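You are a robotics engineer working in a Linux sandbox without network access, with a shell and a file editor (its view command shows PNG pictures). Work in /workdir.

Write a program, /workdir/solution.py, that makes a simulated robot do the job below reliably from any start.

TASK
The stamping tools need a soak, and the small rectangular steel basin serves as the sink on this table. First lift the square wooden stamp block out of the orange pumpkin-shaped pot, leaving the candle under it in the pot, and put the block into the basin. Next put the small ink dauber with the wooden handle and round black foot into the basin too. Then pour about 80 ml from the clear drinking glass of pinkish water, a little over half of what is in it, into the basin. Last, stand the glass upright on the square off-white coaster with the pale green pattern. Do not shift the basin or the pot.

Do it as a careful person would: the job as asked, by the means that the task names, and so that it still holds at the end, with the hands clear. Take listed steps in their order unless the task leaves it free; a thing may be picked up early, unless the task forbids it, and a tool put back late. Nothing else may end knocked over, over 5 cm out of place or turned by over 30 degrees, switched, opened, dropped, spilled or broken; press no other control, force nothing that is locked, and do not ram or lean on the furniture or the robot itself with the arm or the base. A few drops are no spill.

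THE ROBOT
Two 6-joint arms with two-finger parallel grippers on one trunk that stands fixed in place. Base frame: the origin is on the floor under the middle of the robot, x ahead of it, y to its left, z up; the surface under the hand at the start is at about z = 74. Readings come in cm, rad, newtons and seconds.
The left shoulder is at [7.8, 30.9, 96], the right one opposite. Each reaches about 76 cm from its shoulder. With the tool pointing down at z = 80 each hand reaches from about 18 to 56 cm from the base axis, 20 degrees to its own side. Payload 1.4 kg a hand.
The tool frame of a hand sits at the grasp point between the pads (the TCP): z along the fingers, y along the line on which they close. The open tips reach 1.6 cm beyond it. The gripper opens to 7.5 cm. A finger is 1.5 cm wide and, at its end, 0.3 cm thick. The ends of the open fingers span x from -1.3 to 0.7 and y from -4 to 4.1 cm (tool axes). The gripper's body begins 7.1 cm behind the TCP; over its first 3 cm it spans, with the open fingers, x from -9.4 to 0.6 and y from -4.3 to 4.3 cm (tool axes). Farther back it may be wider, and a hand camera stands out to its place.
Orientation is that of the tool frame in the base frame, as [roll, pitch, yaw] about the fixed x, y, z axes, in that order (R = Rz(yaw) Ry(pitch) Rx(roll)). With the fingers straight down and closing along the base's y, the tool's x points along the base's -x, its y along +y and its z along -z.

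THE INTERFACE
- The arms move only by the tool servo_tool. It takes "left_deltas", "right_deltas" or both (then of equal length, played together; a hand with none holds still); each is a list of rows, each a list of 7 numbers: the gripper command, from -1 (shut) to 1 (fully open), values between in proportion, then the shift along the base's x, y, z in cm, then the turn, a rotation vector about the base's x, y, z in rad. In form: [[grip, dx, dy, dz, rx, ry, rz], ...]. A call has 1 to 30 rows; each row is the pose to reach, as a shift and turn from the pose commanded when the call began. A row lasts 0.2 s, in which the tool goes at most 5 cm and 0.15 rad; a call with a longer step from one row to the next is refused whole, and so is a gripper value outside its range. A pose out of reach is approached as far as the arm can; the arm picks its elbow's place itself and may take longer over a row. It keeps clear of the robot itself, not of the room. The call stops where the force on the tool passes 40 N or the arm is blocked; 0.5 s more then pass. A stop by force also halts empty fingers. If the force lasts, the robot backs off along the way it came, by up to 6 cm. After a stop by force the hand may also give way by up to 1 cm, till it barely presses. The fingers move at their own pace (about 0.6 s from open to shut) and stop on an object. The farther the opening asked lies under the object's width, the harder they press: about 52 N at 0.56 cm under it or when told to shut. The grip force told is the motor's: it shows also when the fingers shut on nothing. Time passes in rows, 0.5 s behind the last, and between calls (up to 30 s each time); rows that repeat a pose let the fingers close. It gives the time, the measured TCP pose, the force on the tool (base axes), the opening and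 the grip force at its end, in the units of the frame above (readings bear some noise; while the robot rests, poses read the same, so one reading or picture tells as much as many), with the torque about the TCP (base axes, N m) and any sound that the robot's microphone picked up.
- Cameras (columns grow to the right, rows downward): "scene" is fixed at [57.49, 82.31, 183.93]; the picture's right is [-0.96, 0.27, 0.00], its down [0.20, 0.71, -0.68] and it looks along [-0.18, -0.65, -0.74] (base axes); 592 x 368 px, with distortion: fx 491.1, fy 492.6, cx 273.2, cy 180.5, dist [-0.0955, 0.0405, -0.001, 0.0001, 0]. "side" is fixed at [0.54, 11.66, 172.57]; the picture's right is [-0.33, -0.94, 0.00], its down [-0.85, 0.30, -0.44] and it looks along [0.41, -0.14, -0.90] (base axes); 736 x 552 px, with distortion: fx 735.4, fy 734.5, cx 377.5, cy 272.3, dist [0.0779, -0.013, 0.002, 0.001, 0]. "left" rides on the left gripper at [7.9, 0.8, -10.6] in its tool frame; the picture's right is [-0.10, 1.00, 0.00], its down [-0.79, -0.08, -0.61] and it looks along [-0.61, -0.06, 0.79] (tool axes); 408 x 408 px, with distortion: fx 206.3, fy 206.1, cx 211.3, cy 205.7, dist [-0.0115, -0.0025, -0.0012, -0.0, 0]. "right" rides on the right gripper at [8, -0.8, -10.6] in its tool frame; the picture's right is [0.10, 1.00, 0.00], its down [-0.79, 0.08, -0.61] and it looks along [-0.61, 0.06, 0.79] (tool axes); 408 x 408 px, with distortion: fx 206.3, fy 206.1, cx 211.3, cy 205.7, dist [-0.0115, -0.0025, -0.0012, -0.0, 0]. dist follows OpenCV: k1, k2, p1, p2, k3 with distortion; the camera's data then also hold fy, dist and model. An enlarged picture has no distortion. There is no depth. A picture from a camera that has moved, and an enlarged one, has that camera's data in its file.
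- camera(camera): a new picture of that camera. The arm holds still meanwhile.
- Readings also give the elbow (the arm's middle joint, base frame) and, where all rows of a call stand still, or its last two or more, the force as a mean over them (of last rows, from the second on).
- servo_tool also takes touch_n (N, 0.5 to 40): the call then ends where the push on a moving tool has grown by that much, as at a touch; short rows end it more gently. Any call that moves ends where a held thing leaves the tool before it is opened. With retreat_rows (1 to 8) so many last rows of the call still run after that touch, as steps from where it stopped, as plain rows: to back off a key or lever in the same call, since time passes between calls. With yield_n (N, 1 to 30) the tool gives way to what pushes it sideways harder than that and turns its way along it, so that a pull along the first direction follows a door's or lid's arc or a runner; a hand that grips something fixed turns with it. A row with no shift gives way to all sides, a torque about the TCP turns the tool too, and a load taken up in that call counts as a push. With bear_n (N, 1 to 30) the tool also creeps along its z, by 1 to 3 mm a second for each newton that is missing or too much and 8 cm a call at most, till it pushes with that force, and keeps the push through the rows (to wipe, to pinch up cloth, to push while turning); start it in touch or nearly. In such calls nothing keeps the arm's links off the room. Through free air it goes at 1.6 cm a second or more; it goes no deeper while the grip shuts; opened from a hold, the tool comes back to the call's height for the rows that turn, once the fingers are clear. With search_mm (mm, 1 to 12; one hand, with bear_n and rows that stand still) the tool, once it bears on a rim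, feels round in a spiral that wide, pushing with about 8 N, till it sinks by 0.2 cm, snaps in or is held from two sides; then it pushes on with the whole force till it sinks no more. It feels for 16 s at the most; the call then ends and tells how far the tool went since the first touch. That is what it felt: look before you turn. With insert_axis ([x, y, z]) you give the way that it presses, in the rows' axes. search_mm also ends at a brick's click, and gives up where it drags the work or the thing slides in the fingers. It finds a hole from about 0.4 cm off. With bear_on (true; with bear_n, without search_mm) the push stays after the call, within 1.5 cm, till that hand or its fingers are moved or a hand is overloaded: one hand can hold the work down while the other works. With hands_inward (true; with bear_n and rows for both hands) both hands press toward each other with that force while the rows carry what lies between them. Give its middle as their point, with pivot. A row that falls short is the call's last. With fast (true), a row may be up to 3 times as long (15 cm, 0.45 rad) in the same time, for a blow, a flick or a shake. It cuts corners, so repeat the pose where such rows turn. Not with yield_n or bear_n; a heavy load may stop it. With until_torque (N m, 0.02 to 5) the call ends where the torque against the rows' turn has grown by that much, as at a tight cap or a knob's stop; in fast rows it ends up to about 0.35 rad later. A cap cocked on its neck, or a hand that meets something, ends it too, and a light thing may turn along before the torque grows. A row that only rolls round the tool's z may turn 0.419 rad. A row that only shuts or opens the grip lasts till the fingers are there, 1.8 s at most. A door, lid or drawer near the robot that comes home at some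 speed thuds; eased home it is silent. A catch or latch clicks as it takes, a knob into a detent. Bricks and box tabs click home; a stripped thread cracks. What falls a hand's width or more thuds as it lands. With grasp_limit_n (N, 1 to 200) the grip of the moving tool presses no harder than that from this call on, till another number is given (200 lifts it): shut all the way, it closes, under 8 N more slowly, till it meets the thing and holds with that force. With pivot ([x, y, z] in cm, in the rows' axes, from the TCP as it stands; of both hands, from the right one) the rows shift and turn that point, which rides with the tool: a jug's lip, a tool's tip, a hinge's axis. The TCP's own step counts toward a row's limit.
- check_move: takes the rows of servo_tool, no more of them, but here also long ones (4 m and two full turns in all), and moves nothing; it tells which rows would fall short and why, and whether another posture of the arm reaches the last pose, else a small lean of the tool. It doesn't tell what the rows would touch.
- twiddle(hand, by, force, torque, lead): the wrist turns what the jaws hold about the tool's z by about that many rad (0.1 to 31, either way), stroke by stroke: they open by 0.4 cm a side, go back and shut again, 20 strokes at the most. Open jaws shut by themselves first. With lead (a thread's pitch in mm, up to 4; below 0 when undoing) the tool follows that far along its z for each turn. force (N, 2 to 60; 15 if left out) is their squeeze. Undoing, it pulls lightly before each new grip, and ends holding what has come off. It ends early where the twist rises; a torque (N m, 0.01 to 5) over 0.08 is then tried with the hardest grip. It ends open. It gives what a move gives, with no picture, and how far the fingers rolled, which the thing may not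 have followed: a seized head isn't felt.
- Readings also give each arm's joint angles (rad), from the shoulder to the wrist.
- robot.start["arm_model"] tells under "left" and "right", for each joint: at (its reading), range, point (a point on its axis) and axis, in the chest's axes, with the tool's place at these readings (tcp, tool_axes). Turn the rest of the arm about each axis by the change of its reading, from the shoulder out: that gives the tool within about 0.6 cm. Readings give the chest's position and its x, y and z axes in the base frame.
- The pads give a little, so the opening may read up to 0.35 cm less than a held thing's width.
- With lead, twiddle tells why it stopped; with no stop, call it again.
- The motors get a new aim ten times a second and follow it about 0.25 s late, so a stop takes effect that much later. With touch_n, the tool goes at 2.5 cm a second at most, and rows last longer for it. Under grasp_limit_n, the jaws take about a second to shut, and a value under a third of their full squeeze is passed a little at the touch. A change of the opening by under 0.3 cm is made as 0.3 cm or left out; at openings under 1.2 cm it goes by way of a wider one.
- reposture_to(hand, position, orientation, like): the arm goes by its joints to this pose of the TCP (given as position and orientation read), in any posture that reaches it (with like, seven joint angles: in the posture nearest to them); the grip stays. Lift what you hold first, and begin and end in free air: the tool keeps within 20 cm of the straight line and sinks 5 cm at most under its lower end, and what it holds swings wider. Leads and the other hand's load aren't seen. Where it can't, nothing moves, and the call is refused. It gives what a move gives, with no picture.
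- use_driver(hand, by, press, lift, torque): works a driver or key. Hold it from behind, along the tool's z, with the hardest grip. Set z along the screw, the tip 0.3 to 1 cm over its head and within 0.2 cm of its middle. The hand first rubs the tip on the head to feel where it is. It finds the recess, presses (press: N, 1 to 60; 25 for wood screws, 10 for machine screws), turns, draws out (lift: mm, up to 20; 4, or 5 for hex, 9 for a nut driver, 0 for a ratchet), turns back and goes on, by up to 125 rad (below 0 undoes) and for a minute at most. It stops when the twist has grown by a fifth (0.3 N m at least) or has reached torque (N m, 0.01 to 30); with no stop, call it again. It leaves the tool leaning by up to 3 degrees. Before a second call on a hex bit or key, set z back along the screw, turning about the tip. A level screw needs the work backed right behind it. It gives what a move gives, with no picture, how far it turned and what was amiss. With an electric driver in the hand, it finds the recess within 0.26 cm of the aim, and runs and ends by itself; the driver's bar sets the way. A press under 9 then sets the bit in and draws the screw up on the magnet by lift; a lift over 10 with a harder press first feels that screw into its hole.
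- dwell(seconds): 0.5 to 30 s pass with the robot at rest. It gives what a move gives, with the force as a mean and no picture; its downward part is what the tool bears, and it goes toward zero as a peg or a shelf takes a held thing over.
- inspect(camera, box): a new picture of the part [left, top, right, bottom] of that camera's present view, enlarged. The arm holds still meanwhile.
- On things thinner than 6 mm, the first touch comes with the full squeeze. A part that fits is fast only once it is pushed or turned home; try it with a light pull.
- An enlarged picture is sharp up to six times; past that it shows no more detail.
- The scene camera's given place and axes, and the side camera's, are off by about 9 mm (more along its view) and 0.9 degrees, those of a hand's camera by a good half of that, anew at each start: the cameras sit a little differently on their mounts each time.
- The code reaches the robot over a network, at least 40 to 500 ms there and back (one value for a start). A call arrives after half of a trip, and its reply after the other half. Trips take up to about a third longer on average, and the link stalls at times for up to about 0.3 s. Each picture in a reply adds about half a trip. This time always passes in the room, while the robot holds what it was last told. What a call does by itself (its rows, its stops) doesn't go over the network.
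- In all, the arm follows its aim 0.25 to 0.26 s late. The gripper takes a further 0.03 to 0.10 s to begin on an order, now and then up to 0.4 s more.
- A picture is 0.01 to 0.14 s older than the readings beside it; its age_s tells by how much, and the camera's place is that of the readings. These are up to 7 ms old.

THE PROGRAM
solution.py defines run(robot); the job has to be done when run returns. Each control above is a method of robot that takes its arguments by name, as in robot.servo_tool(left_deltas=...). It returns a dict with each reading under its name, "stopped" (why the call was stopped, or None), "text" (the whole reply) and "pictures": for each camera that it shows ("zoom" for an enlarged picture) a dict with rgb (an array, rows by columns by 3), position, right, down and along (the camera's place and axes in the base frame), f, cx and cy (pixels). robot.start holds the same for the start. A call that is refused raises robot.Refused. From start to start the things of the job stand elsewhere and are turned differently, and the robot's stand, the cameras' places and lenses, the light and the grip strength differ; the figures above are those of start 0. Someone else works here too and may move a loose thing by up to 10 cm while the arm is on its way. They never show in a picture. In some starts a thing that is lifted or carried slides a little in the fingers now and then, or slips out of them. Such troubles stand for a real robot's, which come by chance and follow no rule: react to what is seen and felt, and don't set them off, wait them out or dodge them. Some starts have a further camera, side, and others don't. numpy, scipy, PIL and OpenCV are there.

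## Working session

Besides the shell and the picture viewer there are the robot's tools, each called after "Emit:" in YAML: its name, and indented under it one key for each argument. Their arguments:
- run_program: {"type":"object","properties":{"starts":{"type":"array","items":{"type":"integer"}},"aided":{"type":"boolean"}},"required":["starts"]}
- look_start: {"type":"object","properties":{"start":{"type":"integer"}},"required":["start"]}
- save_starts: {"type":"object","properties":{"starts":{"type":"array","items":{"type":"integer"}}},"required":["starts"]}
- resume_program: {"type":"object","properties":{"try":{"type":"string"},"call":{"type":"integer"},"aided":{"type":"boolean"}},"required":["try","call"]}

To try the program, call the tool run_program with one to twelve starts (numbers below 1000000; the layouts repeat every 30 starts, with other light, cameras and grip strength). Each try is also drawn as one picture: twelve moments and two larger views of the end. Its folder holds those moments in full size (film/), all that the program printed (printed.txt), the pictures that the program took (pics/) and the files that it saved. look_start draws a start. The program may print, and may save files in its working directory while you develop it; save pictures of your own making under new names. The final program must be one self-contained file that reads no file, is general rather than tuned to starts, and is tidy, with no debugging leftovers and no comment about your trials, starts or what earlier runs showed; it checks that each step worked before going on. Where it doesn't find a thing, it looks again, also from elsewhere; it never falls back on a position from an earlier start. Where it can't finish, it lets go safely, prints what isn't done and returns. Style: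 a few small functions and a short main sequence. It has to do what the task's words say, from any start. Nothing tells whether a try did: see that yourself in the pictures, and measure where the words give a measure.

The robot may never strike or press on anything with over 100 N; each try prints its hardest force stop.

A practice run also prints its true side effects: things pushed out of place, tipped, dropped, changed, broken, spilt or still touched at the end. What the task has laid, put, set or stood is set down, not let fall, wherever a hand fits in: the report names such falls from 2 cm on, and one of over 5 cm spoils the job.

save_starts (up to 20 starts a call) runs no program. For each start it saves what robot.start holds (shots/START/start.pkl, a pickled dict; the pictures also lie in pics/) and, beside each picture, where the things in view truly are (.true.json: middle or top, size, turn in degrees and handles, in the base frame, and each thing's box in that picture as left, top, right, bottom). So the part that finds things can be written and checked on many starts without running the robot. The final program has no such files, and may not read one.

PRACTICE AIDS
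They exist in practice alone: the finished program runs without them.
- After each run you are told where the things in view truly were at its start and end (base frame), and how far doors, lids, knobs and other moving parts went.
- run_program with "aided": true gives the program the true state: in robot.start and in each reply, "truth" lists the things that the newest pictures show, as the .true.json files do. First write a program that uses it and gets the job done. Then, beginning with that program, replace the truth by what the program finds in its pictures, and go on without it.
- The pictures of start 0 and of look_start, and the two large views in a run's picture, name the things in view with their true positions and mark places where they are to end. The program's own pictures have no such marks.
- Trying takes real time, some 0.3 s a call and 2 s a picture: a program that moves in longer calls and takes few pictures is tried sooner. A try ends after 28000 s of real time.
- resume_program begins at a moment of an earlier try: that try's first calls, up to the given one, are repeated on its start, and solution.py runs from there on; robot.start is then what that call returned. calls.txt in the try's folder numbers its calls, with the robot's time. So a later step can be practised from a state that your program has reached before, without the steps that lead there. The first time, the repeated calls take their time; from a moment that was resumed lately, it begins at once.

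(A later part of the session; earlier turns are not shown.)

View /workdir/v/a.png

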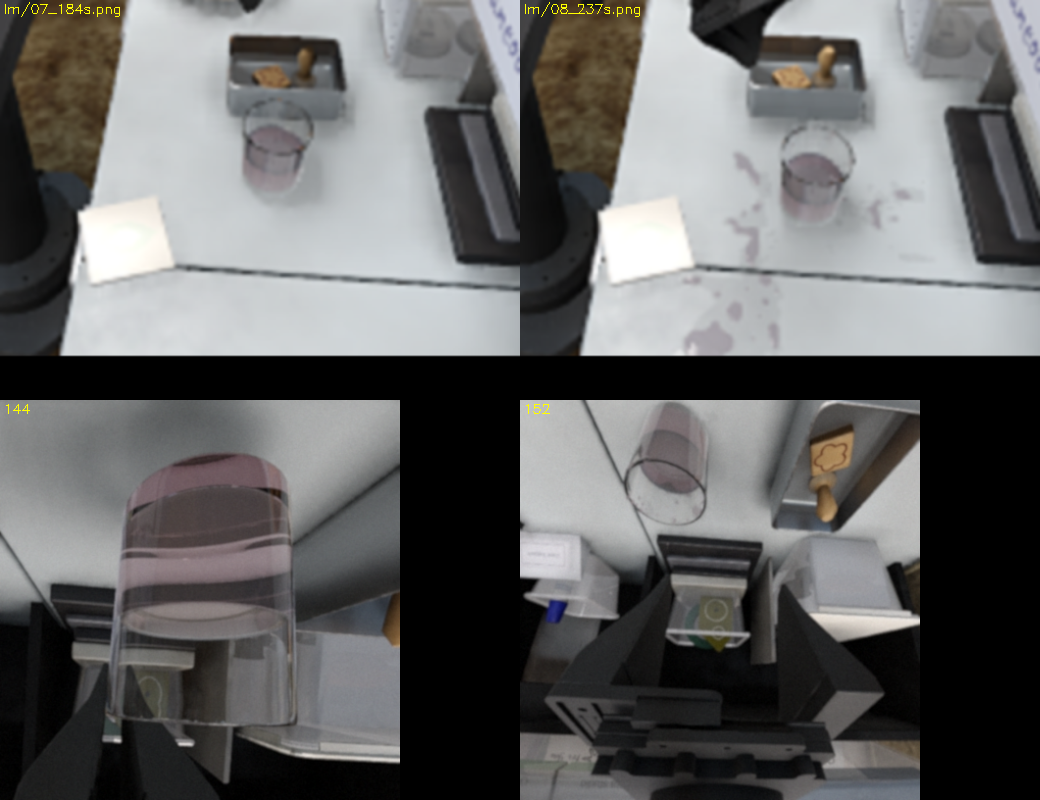

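```bash
cd /workdir && awk '/^ +4[3-9] /{p=1} /^ +7[0-9] /{exit} p' runs/027_start313/log.txt | cut -c1-200 | sed 's/ F\[/ F[/; s/  */ /g'; grep -m3 ' basin ' runs/027_start313/log.txt
```

```text
 43 t61 l 20 ( 54.9 -1.8 84.7 h -10 p 30) -> ( 54.9 -1.7 84.2 h -10 p 29) d[-0.02 0.09 -0.47] w3.91 F[-7. 4. 0.] fix[ 0.4 -0.6 1.2 -1.3 -4.8 -1.1] 
 45 held block ( 54.9 -1.5 80.5 y-100 t 2) true( 56.9 -4.5 87.2 y -9 t 10)
 45 l basin 0.33 ( 57.3 -5.4 73.4 y -96 t 3) true( 55.8 -4.8 74.0 y 104 t 0)
verify failed basin
 46 t69 l 24 ( 53.0 4.6 91.7 h -10 p 30) -> ( 53.6 4.2 93.4 h -10 p 32) d[ 0.58 -0.39 1.78] w3.90 F[-11. 6. -3.] fix[ 0.5 -0.5 1.3 -1. -4.9 -1. ] 
 47 t70 l 1 ( 53.0 4.6 91.7 h -10 p 30) -> ( 53.4 4.5 92.1 h -10 p 31) d[ 0.35 -0.11 0.46] w3.90 F[ 6. -4. 2.] fix[ 0.5 -0.5 1.2 -1. -4.9 -1. ] 
 49 held block ( 53.7 4.5 89.7 y-100 t 1) true( 52.3 4.0 89.6 y -10 t 0)
 49 l basin 0.63 ( 56.7 -4.3 74.2 y 104 t 0) true( 55.8 -4.8 74.0 y 104 t 0)
 49 l basin 0.64 ( 56.7 -4.3 74.2 y 104 t 0) true( 55.8 -4.8 74.0 y 104 t 0)
 50 l Z basin 0.77 ( 57.0 -4.4 74.1 y 104 t 0) true( 55.8 -4.8 74.0 y 104 t 0)
 take basin chi 0.3 miss [-0.13 -0.02 -0.1 ]
 51 t77 l 18 ( 54.9 -1.8 84.7 h -10 p 30) -> ( 54.6 -1.1 83.4 h -10 p 27) d[-0.32 0.71 -1.29] w3.90 F[ 0. -1. 2.] fix[ 0.4 -0.7 1.1 -1.3 -4.8 -1.1] 
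 52 t78 l 1 ( 54.9 -1.8 84.7 h -10 p 30) -> ( 54.8 -1.8 83.9 h -10 p 29) d[-0.13 -0.04 -0.73] w3.90 F[ 2. -1. -1.] fix[ 0.4 -0.7 1.1 -1.3 -4.8 -1.1] 
 54 held block ( 55.8 -2.3 83.0 y-100 t 2) true( 54.1 -2.3 83.0 y -9 t 2)
 54 l basin 0.75 ( 57.2 -4.8 74.0 y 103 t 0) true( 55.8 -4.8 74.0 y 104 t 0)
 take basin chi 2.6 miss [ 0.35 0.18 -0.02]
== set_down cpu 18
 55 t81 l 6 ( 54.9 -1.9 80.2 h -10 p 30) -> ( 54.6 -1.7 80.3 h -10 p 30) d[-0.32 0.17 0.11] w3.90 F[-12. 9. 0.] fix[ 0.3 -0.5 1.1 -1.7 -4.9 -1. ] 
 56 t82 l 3 ( 54.9 -1.9 78.5 h -10 p 30) -> ( 55.2 -2.0 78.8 h -10 p 30) d[ 0.28 -0.17 0.34] w3.90 F[ 0. -0. 1.] fix[ 0.3 -0.5 1.1 -1.7 -4.9 -1. ] 
 57 t83 l 1 ( 54.9 -1.9 78.2 h -10 p 30) -> ( 55.2 -2.1 78.1 h -10 p 31) d[ 0.23 -0.18 -0.08] w3.90 F[-3. 2. -0.] fix[ 0.3 -0.5 1.1 -1.7 -4.9 -0.9] 
 58 t84 l 1 ( 54.9 -1.9 77.5 h -10 p 30) -> ( 54.7 -1.9 77.7 h -10 p 29) d[-0.28 -0.04 0.15] w3.90 F[-13. 9. 1.] fix[ 0.3 -0.5 1.1 -1.7 -4.9 -1. ] 
 59 t85 l 1 ( 54.9 -1.9 77.1 h -10 p 30) -> ( 55.2 -1.9 77.5 h -10 p 30) d[ 0.3 -0.04 0.43] w3.90 F[ 4. -3. 0.] fix[ 0.3 -0.5 1.1 -1.6 -4.9 -0.9] 
 60 t86 l 1 ( 54.9 -1.9 76.9 h -10 p 30) -> ( 55.2 -2.1 77.3 h -10 p 31) d[ 0.24 -0.22 0.36] w3.90 F[-12. 7. 3.] fix[ 0.3 -0.5 1.1 -1.7 -4.9 -0.9] 
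 61 t87 l 2 ( 55.2 -2.1 77.3 h -10 p 31) -> ( 55.2 -2.2 77.4 h -10 p 31) d[ 0.06 -0.11 0.09] w4.70 F[-1. 1. 2.] fix[ 0.3 -0.5 1.1 -1.7 -4.9 -0.9] 
 62 t89 l 7 ( 55.2 -2.2 85.4 h -10 p 31) -> ( 53.9 -1.2 82.5 h -10 p 27) d[-1.31 0.98 -2.88] w4.70 F[ 4. -3. -2.] fix[ 0.3 -0.5 1. -1.7 -4.9 -1. ] 
 63 t90 l 3 ( 55.2 -2.2 85.4 h -10 p 31) -> ( 55.5 -2.4 85.9 h -10 p 32) d[ 0.26 -0.18 0.55] w4.70 F[ 3. -2. -2.] fix[ 0.3 -0.5 1.1 -1.6 -4.9 -0.9] 
 64 t94 l 14 ( 53.1 1.1 87.8 h -10 p 32) -> ( 53.4 0.7 89.4 h -10 p 34) d[ 0.35 -0.37 1.51] w7.50 F[-10. 6. -2.] fix[ 0.3 -0.5 1.2 -1.6 -5. -0.9] 
 65 t95 l 1 ( 53.1 1.1 87.8 h -10 p 32) -> ( 53.3 0.9 88.3 h -10 p 33) d[ 0.23 -0.2 0.48] w7.50 F[ 5. -4. 2.] fix[ 0.3 -0.5 1.2 -1.6 -5. -0.9] 
 66 t97 l 6 ( 49.8 -1.5 92.9 h -10 p 33) -> ( 49.6 -1.4 92.5 h -10 p 33) d[-0.24 0.09 -0.41] w7.50 F[-9. 7. -2.] fix[ 0.3 -0.6 1.1 -1.8 -4.9 -0.9] 
 68 l basin 0.71 ( 56.3 -3.9 74.1 y 101 t 1) true( 55.2 -4.5 74.0 y 103 t 0)
 68 l basin 0.71 ( 56.3 -3.9 74.1 y 101 t 1) true( 55.2 -4.5 74.0 y 103 t 0)
 69 l Z basin 0.78 ( 56.5 -3.9 74.0 y 102 t 1) true( 55.2 -4.5 74.0 y 103 t 0)
 take basin chi 16.0 miss [-0.82 -0.39 -0.05]
 68 l block 0.49 ( 55.2 -1.1 74.4 y -29 t 2) true( 53.0 -0.9 74.8 y -28 t 3)
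 68 l block 0.49 ( 55.3 -1.1 74.3 y -30 t 2) true( 53.0 -0.9 74.8 y -28 t 3)
== survey pot basin dauber glass coaster cpu 1
     6 r   basin   0.24 ( 49.0  -6.0  73.8 y 103 t  2) true( 55.8  -4.8  74.0 y 104 t  0)
     8 r Z basin   0.44 ( 50.5  -5.6  74.0 y -78 t  1) true( 55.8  -4.8  74.0 y 104 t  0)
```

```bash
cd /workdir && awk '/^ +3[3-9] /{p=1} /^ +4[3-9] /{exit} p' runs/027_start313/log.txt | sed 's/fix\[.*//; s/  */ /g' | cut -c1-150; sed -n '42,46p' runs/027_start313/calls.txt | tr '\n' ';'; python lv.py v/a.png 027_313:8,45,54
```

```text
 33 t43 l 2 ( 47.8 20.2 87.8 h -1 p 30) -> ( 47.7 20.2 87.8 h -1 p 30) d[-0.04 -0.01 0.06] w3.91 F[-1. -0. -3.] 
 34 t44 l 2 ( 47.8 20.2 89.6 h -1 p 30) -> ( 47.9 20.2 89.7 h -1 p 30) d[ 0.07 -0.04 0.04] w3.91 F[-3. 1. -4.] 
== approach basin cpu 10
 35 t48 l 15 ( 47.0 2.7 94.2 h -10 p 30) -> ( 47.0 2.6 95.6 h -10 p 31) d[ 0.07 -0.13 1.41] w3.91 F[-3. 3. 0.] 
 37 held block ( 47.4 2.5 93.2 y-100 t 1) true( 46.1 2.2 93.0 y -9 t 1)
 37 l basin 0.63 ( 56.3 -4.6 74.1 y -77 t 1) true( 55.8 -4.8 74.0 y 104 t 0)
 37 l basin 0.66 ( 56.4 -4.6 74.0 y 104 t 1) true( 55.8 -4.8 74.0 y 104 t 0)
 38 l Z basin 0.72 ( 56.7 -4.7 73.9 y 103 t 0) true( 55.8 -4.8 74.0 y 104 t 0)
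 take basin chi 109.4 miss [-0.01 -5.35 0.13]
Setback: the basin is not where it was
== pick_up block cpu 12
== approach basin cpu 12
 39 t54 l 8 ( 52.8 4.4 91.6 h -10 p 30) -> ( 52.3 4.6 91.1 h -10 p 30) d[-0.46 0.16 -0.55] w3.91 F[-9. 4. -3.] 
 41 held block ( 52.7 4.6 88.7 y -99 t 1) true( 51.3 4.1 88.5 y -9 t 1)
 41 l basin 0.58 ( 56.7 -4.4 74.3 y -76 t 0) true( 55.8 -4.8 74.0 y 104 t 0)
 41 l basin 0.57 ( 56.7 -4.4 74.3 y 105 t 1) true( 55.8 -4.8 74.0 y 104 t 0)
 42 l Z basin 0.78 ( 56.9 -4.5 74.2 y -77 t 0) true( 55.8 -4.8 74.0 y 104 t 0)
 take basin chi 3.3 miss [-0.14 0.21 -0.2 ]
42 56.2 s inspect;43 61.3 s servo_tool;44 62.6 s dwell;45 62.6 s camera;46 69.0 s servo_tool;
```

View /workdir/v/a.png

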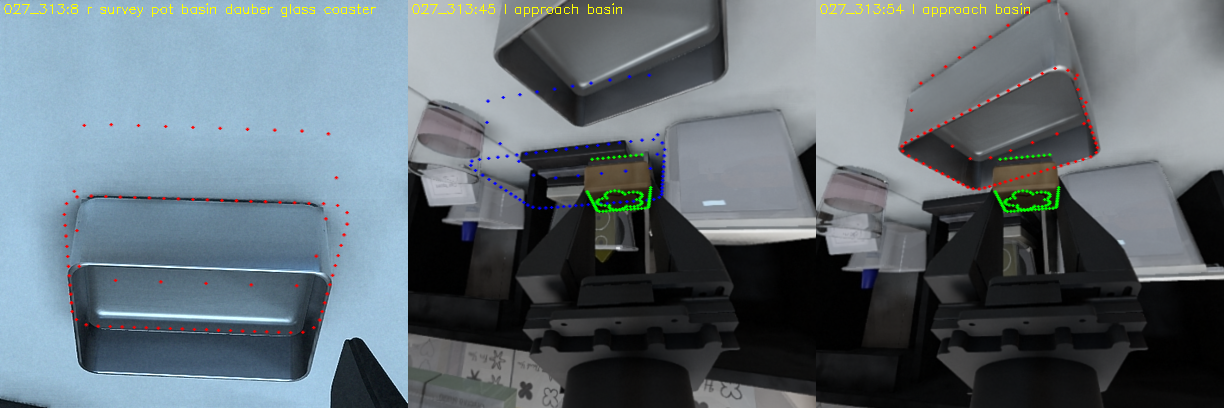

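```bash
cd /workdir && ls && wc -l src/*.py && cat build.sh && cat src/50_arm.py
```

```text
a1.py
a2.py
a3.py
a4.py
a5.py
a6.py
b1.py
b2.py
b3.py
b4.py
b5.py
b6.py
b7.py
base.py
build.sh
c1.py
clean_026.py
d1.py
d2.py
d3.py
d4.py
dev.py
e1.py
e2.py
e3.py
e4.py
ed.py
f1.py
f2.py
f3.py
f4.py
f5.py
f6.py
f7.py
f8.py
f9.py
g1.py
g2.py
g3.py
g4.py
g5.py
g6.py
h1.py
h2.py
h3.py
h4.py
h5.py
h6.py
kin.py
lv.py
mont.py
p1.py
pics
runs
shots
show.py
solution.py
src
src_old1
src_old2
src_old3
src_old4
start0
tab.py
v
  111 src/10_geometry.py
   36 src/15_joints.py
  313 src/20_vision.py
   50 src/25_water.py
  209 src/30_world.py
  205 src/40_plan.py
  159 src/50_arm.py
  280 src/60_steps.py
  171 src/90_dev.py
 1534 total
#!/bin/bash
# usage: build.sh [dev]
cd /workdir
python - "$1" <<'P'
import glob,sys
fs=sorted(glob.glob('src/[0-8]*.py'))+(['src/90_dev.py'] if sys.argv[1]=='dev' else [])
s='\n\n\n'.join(open(f).read().strip('\n') for f in fs)+'\n'
compile(s,'solution.py','exec'); open('solution.py','w').write(s); print(len(s.split('\n')),'lines')
P
# ---------------------------------------------------------------- moving

OPEN = 7.5
PARK = {"left": tool_pose((24, 40, 104), 10, 10), "right": tool_pose((24, -40, 104), -10, 10)}


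def distance(a, b):
    """How far two poses are apart, in cm and in degrees."""
    return np.linalg.norm(spot(a) - spot(b)), np.degrees(np.linalg.norm(turn_between(a, b)))


def moved(a, b, cm, degrees):
    return max(np.divide(distance(a, b), (cm, degrees))) > 1


def leg(start, end, pace):
    """The rows of a straight way that starts and stops gently."""
    swing = abs(heading_of(end) - heading_of(start))
    count = int(max(*np.divide(distance(start, end), (3, 4.5)), swing / 4.5) / pace) + 1
    shares = np.arange(1, count + 1) / count
    return between(start, end, shares ** 2 * (3 - 2 * shares))


class Arm(Eye):
    """An arm with the camera on its hand. Its poses are those of the true fingers, as far as they are known.

    Its load is the name of what it holds, with the pose of that in the tool frame; origin is where it was taken from.
    """

    def __init__(self, robot, world, name):
        super().__init__(robot, world, name)
        self.reply, self.opening, self.origin = robot.start, OPEN, None
        view = View(robot.start["pictures"][name])
        (fingers,), (score,) = refine(view, OPEN_FINGERS, self.read[None], 0.6, (0, 0, 0), 25)
        self.told = inverse(self.read) @ view.camera
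        self.mount = inverse(fingers) @ view.camera if score > 0.4 else self.told

    @property
    def read(self):
        turn = Rotation.from_euler("xyz", self.reply[f"{self.name}_orientation"])
        return pose(self.reply[f"{self.name}_position"], turn.as_rotvec())

    @property
    def tool(self):
        return self.world.corrected(self.name, self.read)

    @property
    def width(self):
        return self.reply[f"{self.name}_width"]

    def mask(self, view):
        tool = view.camera @ inverse(self.mount)
        view.hide_hand(tool, self.width)
        if self.load:
            view.hide(HULLS[self.load[0]], tool @ self.load[1])

    def view(self):
        """The soft arm goes on settling for a while after a move."""
        self.reply = self.robot.dwell(seconds=0.8)
        return super().view()

    def blank_view(self):
        """What the camera has in view, in the tool's frame."""
        view = View(self.robot.start["pictures"][self.name])
        view.camera = self.mount
        self.mask(view)
        return view

    def follow(self, poses):
        """Runs through the poses, one to a row. A block without force is only the joints sticking."""
        poses = np.concatenate([[self.tool], leg(self.tool, poses[0], 1.3), poses[1:]])
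        (start,), poses = np.split(self.world.reading(self.name, poses), [1])
        before, grip = self.read, 2 * self.opening / OPEN - 1
        for part in np.array_split(poses, -(-len(poses) // 30)):
            rows = [[grip, *(spot(row) - spot(start)), *turn_between(start, row)] for row in part]
            self.reply = self.robot.servo_tool(**{f"{self.name}_deltas": np.array(rows).tolist()})
            start = part[-1]
            if stopped := self.reply["stopped"]:
                break
        change = np.hypot(*np.divide(distance(before, self.read), (20, 50)))
        self.world.loosen(self.name, spreads(0.2, 0.2, 0.4, 0.4) * change ** 2)
        if self.load and self.width < EMPTY:
            raise Trouble(f"the {self.unload(4)} slipped out of the fingers")
        if stopped and ("blocked" not in stopped or np.linalg.norm(self.reply[f"{self.name}_ft_force"]) > 27):
            raise Trouble(stopped)

    def unload(self, doubt):
        """Notes that the load has left the hand, and where it will have come to rest; gives its name."""
        (name, held), self.load = self.load, None
        self.world.put(name, self.tool @ held, doubt)
        return name

    def glide(self, *goals, pace=1.0):
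        self.follow(np.concatenate([leg(start, end, pace) for start, end in zip([self.tool, *goals], goals)]))

    def settle(self, goal, within, pace=1.0):
        """Makes up for what the soft joints fall short."""
        for _ in range(2):
            if moved(self.tool, goal, within, 4 * within):
                self.glide(goal, pace=pace)

    def move(self, goal, within=1.5, pace=1.0):
        self.glide(goal, pace=pace)
        self.settle(goal, within, pace)

    def travel(self, goal, within=1.5):
        """Goes to the goal round whatever is in the way."""
        if moved(self.tool, goal, 2, 8):
            self.glide(*route(self, goal), pace=0.7 if self.load else 1.0)
            if self.reply["stopped"]:
                raise Trouble(self.reply["stopped"])
            self.settle(goal, within, 0.7)

    def descend(self, goal, *heights):
        """The joints stick when they reverse, so the hand is set right in stages of one way down."""
        for height in heights:
            self.move(raised(goal, height), within=2, pace=0.3)

    def ease(self, goal, step, patience):
        """Goes up or down in steps, keeping the rest of the goal's pose, until it is there or has stuck so often."""
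        stuck = 0
        for _ in range(15):
            gap = (spot(goal) - spot(self.tool))[2]
            if gap / step < 0.4 or stuck == patience:
                break
            self.glide(raised(goal, step - gap), pace=0.4)
            stuck = stuck + 1 if (gap - (spot(goal) - spot(self.tool))[2]) / step < 0.35 else 0

    def grip(self, opening):
        self.opening = opening
        self.follow(np.array([self.tool] * 2))

    def see_glass(self, expected):
        """A close picture of the glass between the fingers, with its pose in it, or None if it doesn't show."""
        view = self.zoom(self.view(), carried(expected, HULLS["glass"]))
        view.free[:] = 1
        view.hide_hand(self.tool, self.width)
        glass, score = fit_glass(view, expected)
        return view, glass if score > 0.5 else None

    def verify(self, name):
        """Corrects the place of a thing from close by; false if it should show there but doesn't."""
        if name == "glass":
            view, glass = self.see_glass(self.world.at[name])
            if found := glass is not None and self.world.expects(name, glass, view):
                self.world.take_in(name, glass, view)
            return found
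        view, frame = self.unblocked(self.view(), name), self.world.at[name]
        if not view.overlooks(name, frame, 0.15) or self.find(view, name, False):
            return True
        _, (score,) = refine(view, OUTLINES[name], frame[None], 1.2)
        return score > 0.5 * view.shows(OUTLINES[name].points, frame)

    def review_hold(self):
        """Measures anew how the glass hangs in the fingers; gives the picture."""
        view, glass = self.see_glass(self.tool @ self.load[1])
        if glass is not None:
            self.load = "glass", inverse(self.tool) @ glass
        return view
```

```bash
cd /workdir && cat src/60_steps.py
```

```text
# ---------------------------------------------------------------- the job

LOOKOUTS = [("right", tool_pose((31, -12, 105), 8, 18)), ("left", tool_pose((32, 14, 106), -12, 20)),
            ("right", tool_pose((37, -16, 106), 0, 28)), ("right", tool_pose((30, -20, 98), 0, 10)),
            ("side", None), ("scene", None)]
WOOD_IN_BASIN = [(xyz(*choices(np.arange(-7, 7.1, 0.25), np.arange(-4.5, 4.6, 0.25), 6)), (*WOOD[:2], 0.02))]
DOSE = 80


def park(world, but=None):
    for arm in world.arms:
        if arm is not but and moved(arm.tool, PARK[arm.name], 12, 12):
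            arm.travel(PARK[arm.name], 3)


def lookouts(world, first=0):
    """The free cameras one after the other, each brought to where it overlooks the table."""
    for name, place in LOOKOUTS[first:]:
        eye = world.eyes.get(name)
        if eye and not eye.load:
            if place is not None:
                park(world, eye)
                eye.travel(place, 3)
            yield eye


def survey(world, *names):
    """Looks from one place after the other until all of these things are known."""
    for eye in lookouts(world):
        eye.look(*(name for name in names if name not in world.at))
        if all(name in world.at for name in names):
            return
    raise Trouble(f"not found: {', '.join(name for name in names if name not in world.at)}")


def find_again(world, name):
    """Seeks a thing afresh, all over the table."""
    known = world.at.pop(name)
    try:
        survey(world, name)
    finally:
        world.at.setdefault(name, known)


def look_round(world):
    if not any(eye.find_table_edge() for eye in lookouts(world)):
        raise Trouble("the table's edge doesn't show")
    survey(world, "pot", "basin", "dauber", "glass", "coaster")
    world.put("block", world.at["pot"], 8)
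    next(lookouts(world, 1)).look("block")


def approach(arm, name, plan, hover):
    """Brings the hand over the plan's first pose, looking twice on the way; gives its poses as last corrected."""
    world, tried = arm.world, []
    pairs = [(holder, "block") for holder in HELD_BY["block"] if world.within("block", holder)]
    wanted, doubted = next((pair for pair in pairs if name in pair), [name]), False
    for _ in range(5):
        known, (cost, *poses) = dict(world.at), plan()
        if cost > HOPELESS:
            raise Trouble(f"the hand can't get at the {name}")
        arm.travel(viewpoint(arm, name, poses[0], tried))
        if name not in arm.look(*wanted):
            tried.append(arm.tool)
            continue
        if moved(known[name], world.at[name], 3.5, 360):
            raise Trouble(f"the {name} is not where it was")
        if any(moved(known[thing], world.at[thing], 2, 8 if thing == name else 360) for thing in wanted):
            known, poses = dict(world.at), plan()[1:]
        arm.travel(raised(world.at[name] @ inverse(known[name]) @ poses[0], hover), 1)
        if arm.verify(name) or doubted:
            return world.at[name] @ inverse(known[name]) @ np.array(poses)
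        doubted = True
    find_again(world, name)
    raise Trouble(f"the {name} was lost from sight")


def close_on(arm, name, goal):
    """Lowers the fingers round the thing and shuts them; their width tells whether they must sit higher or deeper."""
    world, grip = arm.world, GRIPS[name]
    for _ in range(3):
        arm.grip(grip.opening)
        arm.descend(goal, 1.8, 0)
        if name == "glass":
            goal = inverse(world.at[name]) @ goal
            arm.verify(name)
            goal = world.at[name] @ goal
            if moved(goal, arm.tool, 0.9, 6):
                arm.descend(goal, 1.8, 0)
            arm.ease(goal, -0.4, 3)
        arm.grip(0)
        if grip.least < arm.width < grip.most:
            return
        if arm.width < EMPTY:
            break
        goal = raised(goal, 0.5 if arm.width > grip.most else -0.4)
    arm.grip(grip.opening)
    arm.move(raised(goal, HOVER), pace=0.4)
    raise Trouble(f"the fingers missed the {name}")


def pick_up(world, name):
    """Gives the arm that holds the thing, after taking it if none does."""
    for arm in world.arms:
        if arm.load:
            return arm
    arm, held = choose_grip(world.arms, name)
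    park(world, arm)
    close_on(arm, name, *approach(arm, name, lambda: plan_pick(arm, name, held), HOVER))
    arm.origin = world.at.pop(name)
    arm.load = name, inverse(arm.tool) @ arm.origin
    arm.ease(raised(arm.tool, GRIPS[name].lift), 1.8, None)
    if name == "glass":
        arm.review_hold()
    return arm


def set_down(arm, goal):
    """Lowers the load until it rests, lets go of it, and draws back to where it can be seen."""
    name, held = arm.load
    if name == "glass":
        arm.review_hold()
        goal = goal @ held @ inverse(arm.load[1])
    arm.descend(goal, 3, 1.3)
    arm.ease(goal, -0.6, 2)
    if name != "block":
        arm.ease(raised(goal, -1.5), -0.5, 1)
    arm.unload(0.8)
    arm.grip(max(GRIPS[name].release, arm.width + 0.6))
    arm.move(raised(arm.tool, 5 if name == "glass" else 8), pace=0.4)
    arm.opening = OPEN
    arm.travel(viewpoint(arm, name, arm.tool))


def put_back(arm):
    goal = arm.origin @ inverse(arm.load[1])
    arm.travel(raised(goal, GRIPS[arm.load[0]].lift))
    set_down(arm, goal)


def check_pinch(arm):
    if arm.width < LOOSE:
        put_back(arm)
        raise Trouble("the glass slid in the fingers and has to be taken anew")


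def into_basin(world, name):
    """Puts the thing into the basin, and checks that its wood shows there."""
    if not world.within(name, "basin"):
        arm = pick_up(world, name)
        set_down(arm, *approach(arm, "basin", lambda: plan_into_basin(arm, *arm.load), 7.5))
    arm = min(world.arms, key=lambda arm: distance(arm.tool, world.at["basin"])[0])
    arm.travel(viewpoint(arm, "basin", arm.tool))
    if "basin" not in arm.look("basin", "block"):
        raise Trouble("the basin doesn't show")
    view = arm.view()
    if name != "block":
        view = view.without(HULLS["block"], world.at["block"])
    if view.likeness(WOOD_IN_BASIN, world.at["basin"]) < 1:
        find_again(world, name)
        raise Trouble(f"the {name} doesn't show in the basin")


def water_held(arm, expected):
    """The ml in the glass that the hand holds."""
    for _ in range(3):
        arm.robot.dwell(seconds=1)
        view = arm.review_hold()
        water, score = water_in(view, arm.tool @ arm.load[1], expected)
        if score > 0.65:
            return water
        arm.move(raised(arm.tool, 0.5, 2))
    raise Trouble("the water doesn't show in the glass")


def tip(arm, spout, onset, tilt):
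    """Tips the glass over the spout as far as the tilt, and rights it again; gives the tilt that it reached."""
    held = arm.load[1]
    turn = yaw_of(arm.tool @ held) - yaw_of(spout)

    def reached():
        ahead, _, up = (inverse(spout) @ arm.tool @ held)[:3, 2]
        return np.degrees(np.arctan2(ahead, up))

    def swing(end, step, rest=0):
        tilts = np.linspace(reached(), end, int(abs(end - reached()) / step) + 2)[1:]
        arm.follow(pouring(spout, turn, np.r_[tilts, [end] * rest], held))

    arm.move(pouring(spout, turn, 0, held))
    try:
        for end in (12, 26, onset - 6):
            swing(end, 3.5)
        swing(tilt - 2.5, 1.3)
        for _ in range(8):
            if reached() < tilt - 0.5:
                swing(min(reached() + 2, tilt), 1, 2)
        swing(reached(), 1, 8)
        return reached()
    finally:
        if arm.load:
            swing(20, 3)
            swing(0, 3)
            arm.move(pouring(spout, turn, 0, held), within=0.8)


def pour(world):
    """Pours a little short of the dose, reads the level, and makes up what is missing."""
    arm = pick_up(world, "glass")
    check_pinch(arm)
    _, spout = approach(arm, "basin", lambda: plan_pour(arm, arm.load[1]), 0)
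    world.water = water_held(arm, world.water or 1.75 * DOSE)
    world.full = world.full or world.water
    keep, offset = world.full - DOSE, -3
    for _ in range(5):
        if world.water > keep + 5:
            check_pinch(arm)
            reached = tip(arm, spout, tilt_keeping(world.water), tilt_keeping(keep) + offset)
            world.water = water_held(arm, min(world.water, keep + 10))
            offset = 0.8 * np.clip(reached - tilt_keeping(world.water), -8, 12)
    if world.water > keep + 10:
        raise Trouble("too little water comes out")


def onto_coaster(world):
    """Stands the glass on the coaster, and checks that all of its foot is on it."""
    arm = pick_up(world, "glass")
    set_down(arm, *approach(arm, "coaster", lambda: plan_onto_coaster(arm, arm.load[1]), HOVER))
    if not arm.look("glass") or not arm.verify("coaster"):
        raise Trouble("the glass doesn't show on the coaster")
    if distance(world.at["glass"], pose(0.6 * UP) @ world.at["coaster"])[0] > 1.8:
        raise Trouble("the glass stands too near the coaster's edge")


def recover(world):
    """Takes an empty hand back from where it failed, and opens it."""
    for arm in world.arms:
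        if not arm.load and arm.opening < OPEN:
            name = min(world.at, key=lambda name: distance(arm.tool, world.at[name])[0])
            arm.travel(viewpoint(arm, name, arm.tool))
            arm.grip(OPEN)


def let_go(world):
    """Puts whatever is still held back where it was taken from, and clears the hands away."""
    for arm in world.arms:
        if arm.load:
            put_back(arm)
    recover(world)
    park(world)


def persist(robot, world, step, *names):
    """Tries a step a few times, once of them with the thing put back first; tells whether it worked."""
    for prepare in (recover, recover, recover, let_go, recover, recover):
        try:
            prepare(world)
            step(world, *names)
            return True
        except (Trouble, robot.Refused) as trouble:
            print("Setback:", trouble)
    return False


def run(robot):
    world = World()
    world.arms = [Arm(robot, world, hand) for hand in HANDS]
    for camera in set(robot.start["pictures"]) & {"side", "scene"}:
        Eye(robot, world, camera)
    steps = [("finding the things", look_round),
             ("the block into the basin", into_basin, "block"),
             ("the dauber into the basin", into_basin, "dauber"),
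             ("the pouring", pour),
             ("the glass onto the coaster", onto_coaster)]
    while steps and persist(robot, world, *steps[0][1:]):
        steps.pop(0)
    persist(robot, world, let_go)
    if steps:
        print(f"Not done: {', '.join(step[0] for step in steps)}.")
    else:
        print(f"Done, with {world.full - world.water:.0f} ml poured.")
```

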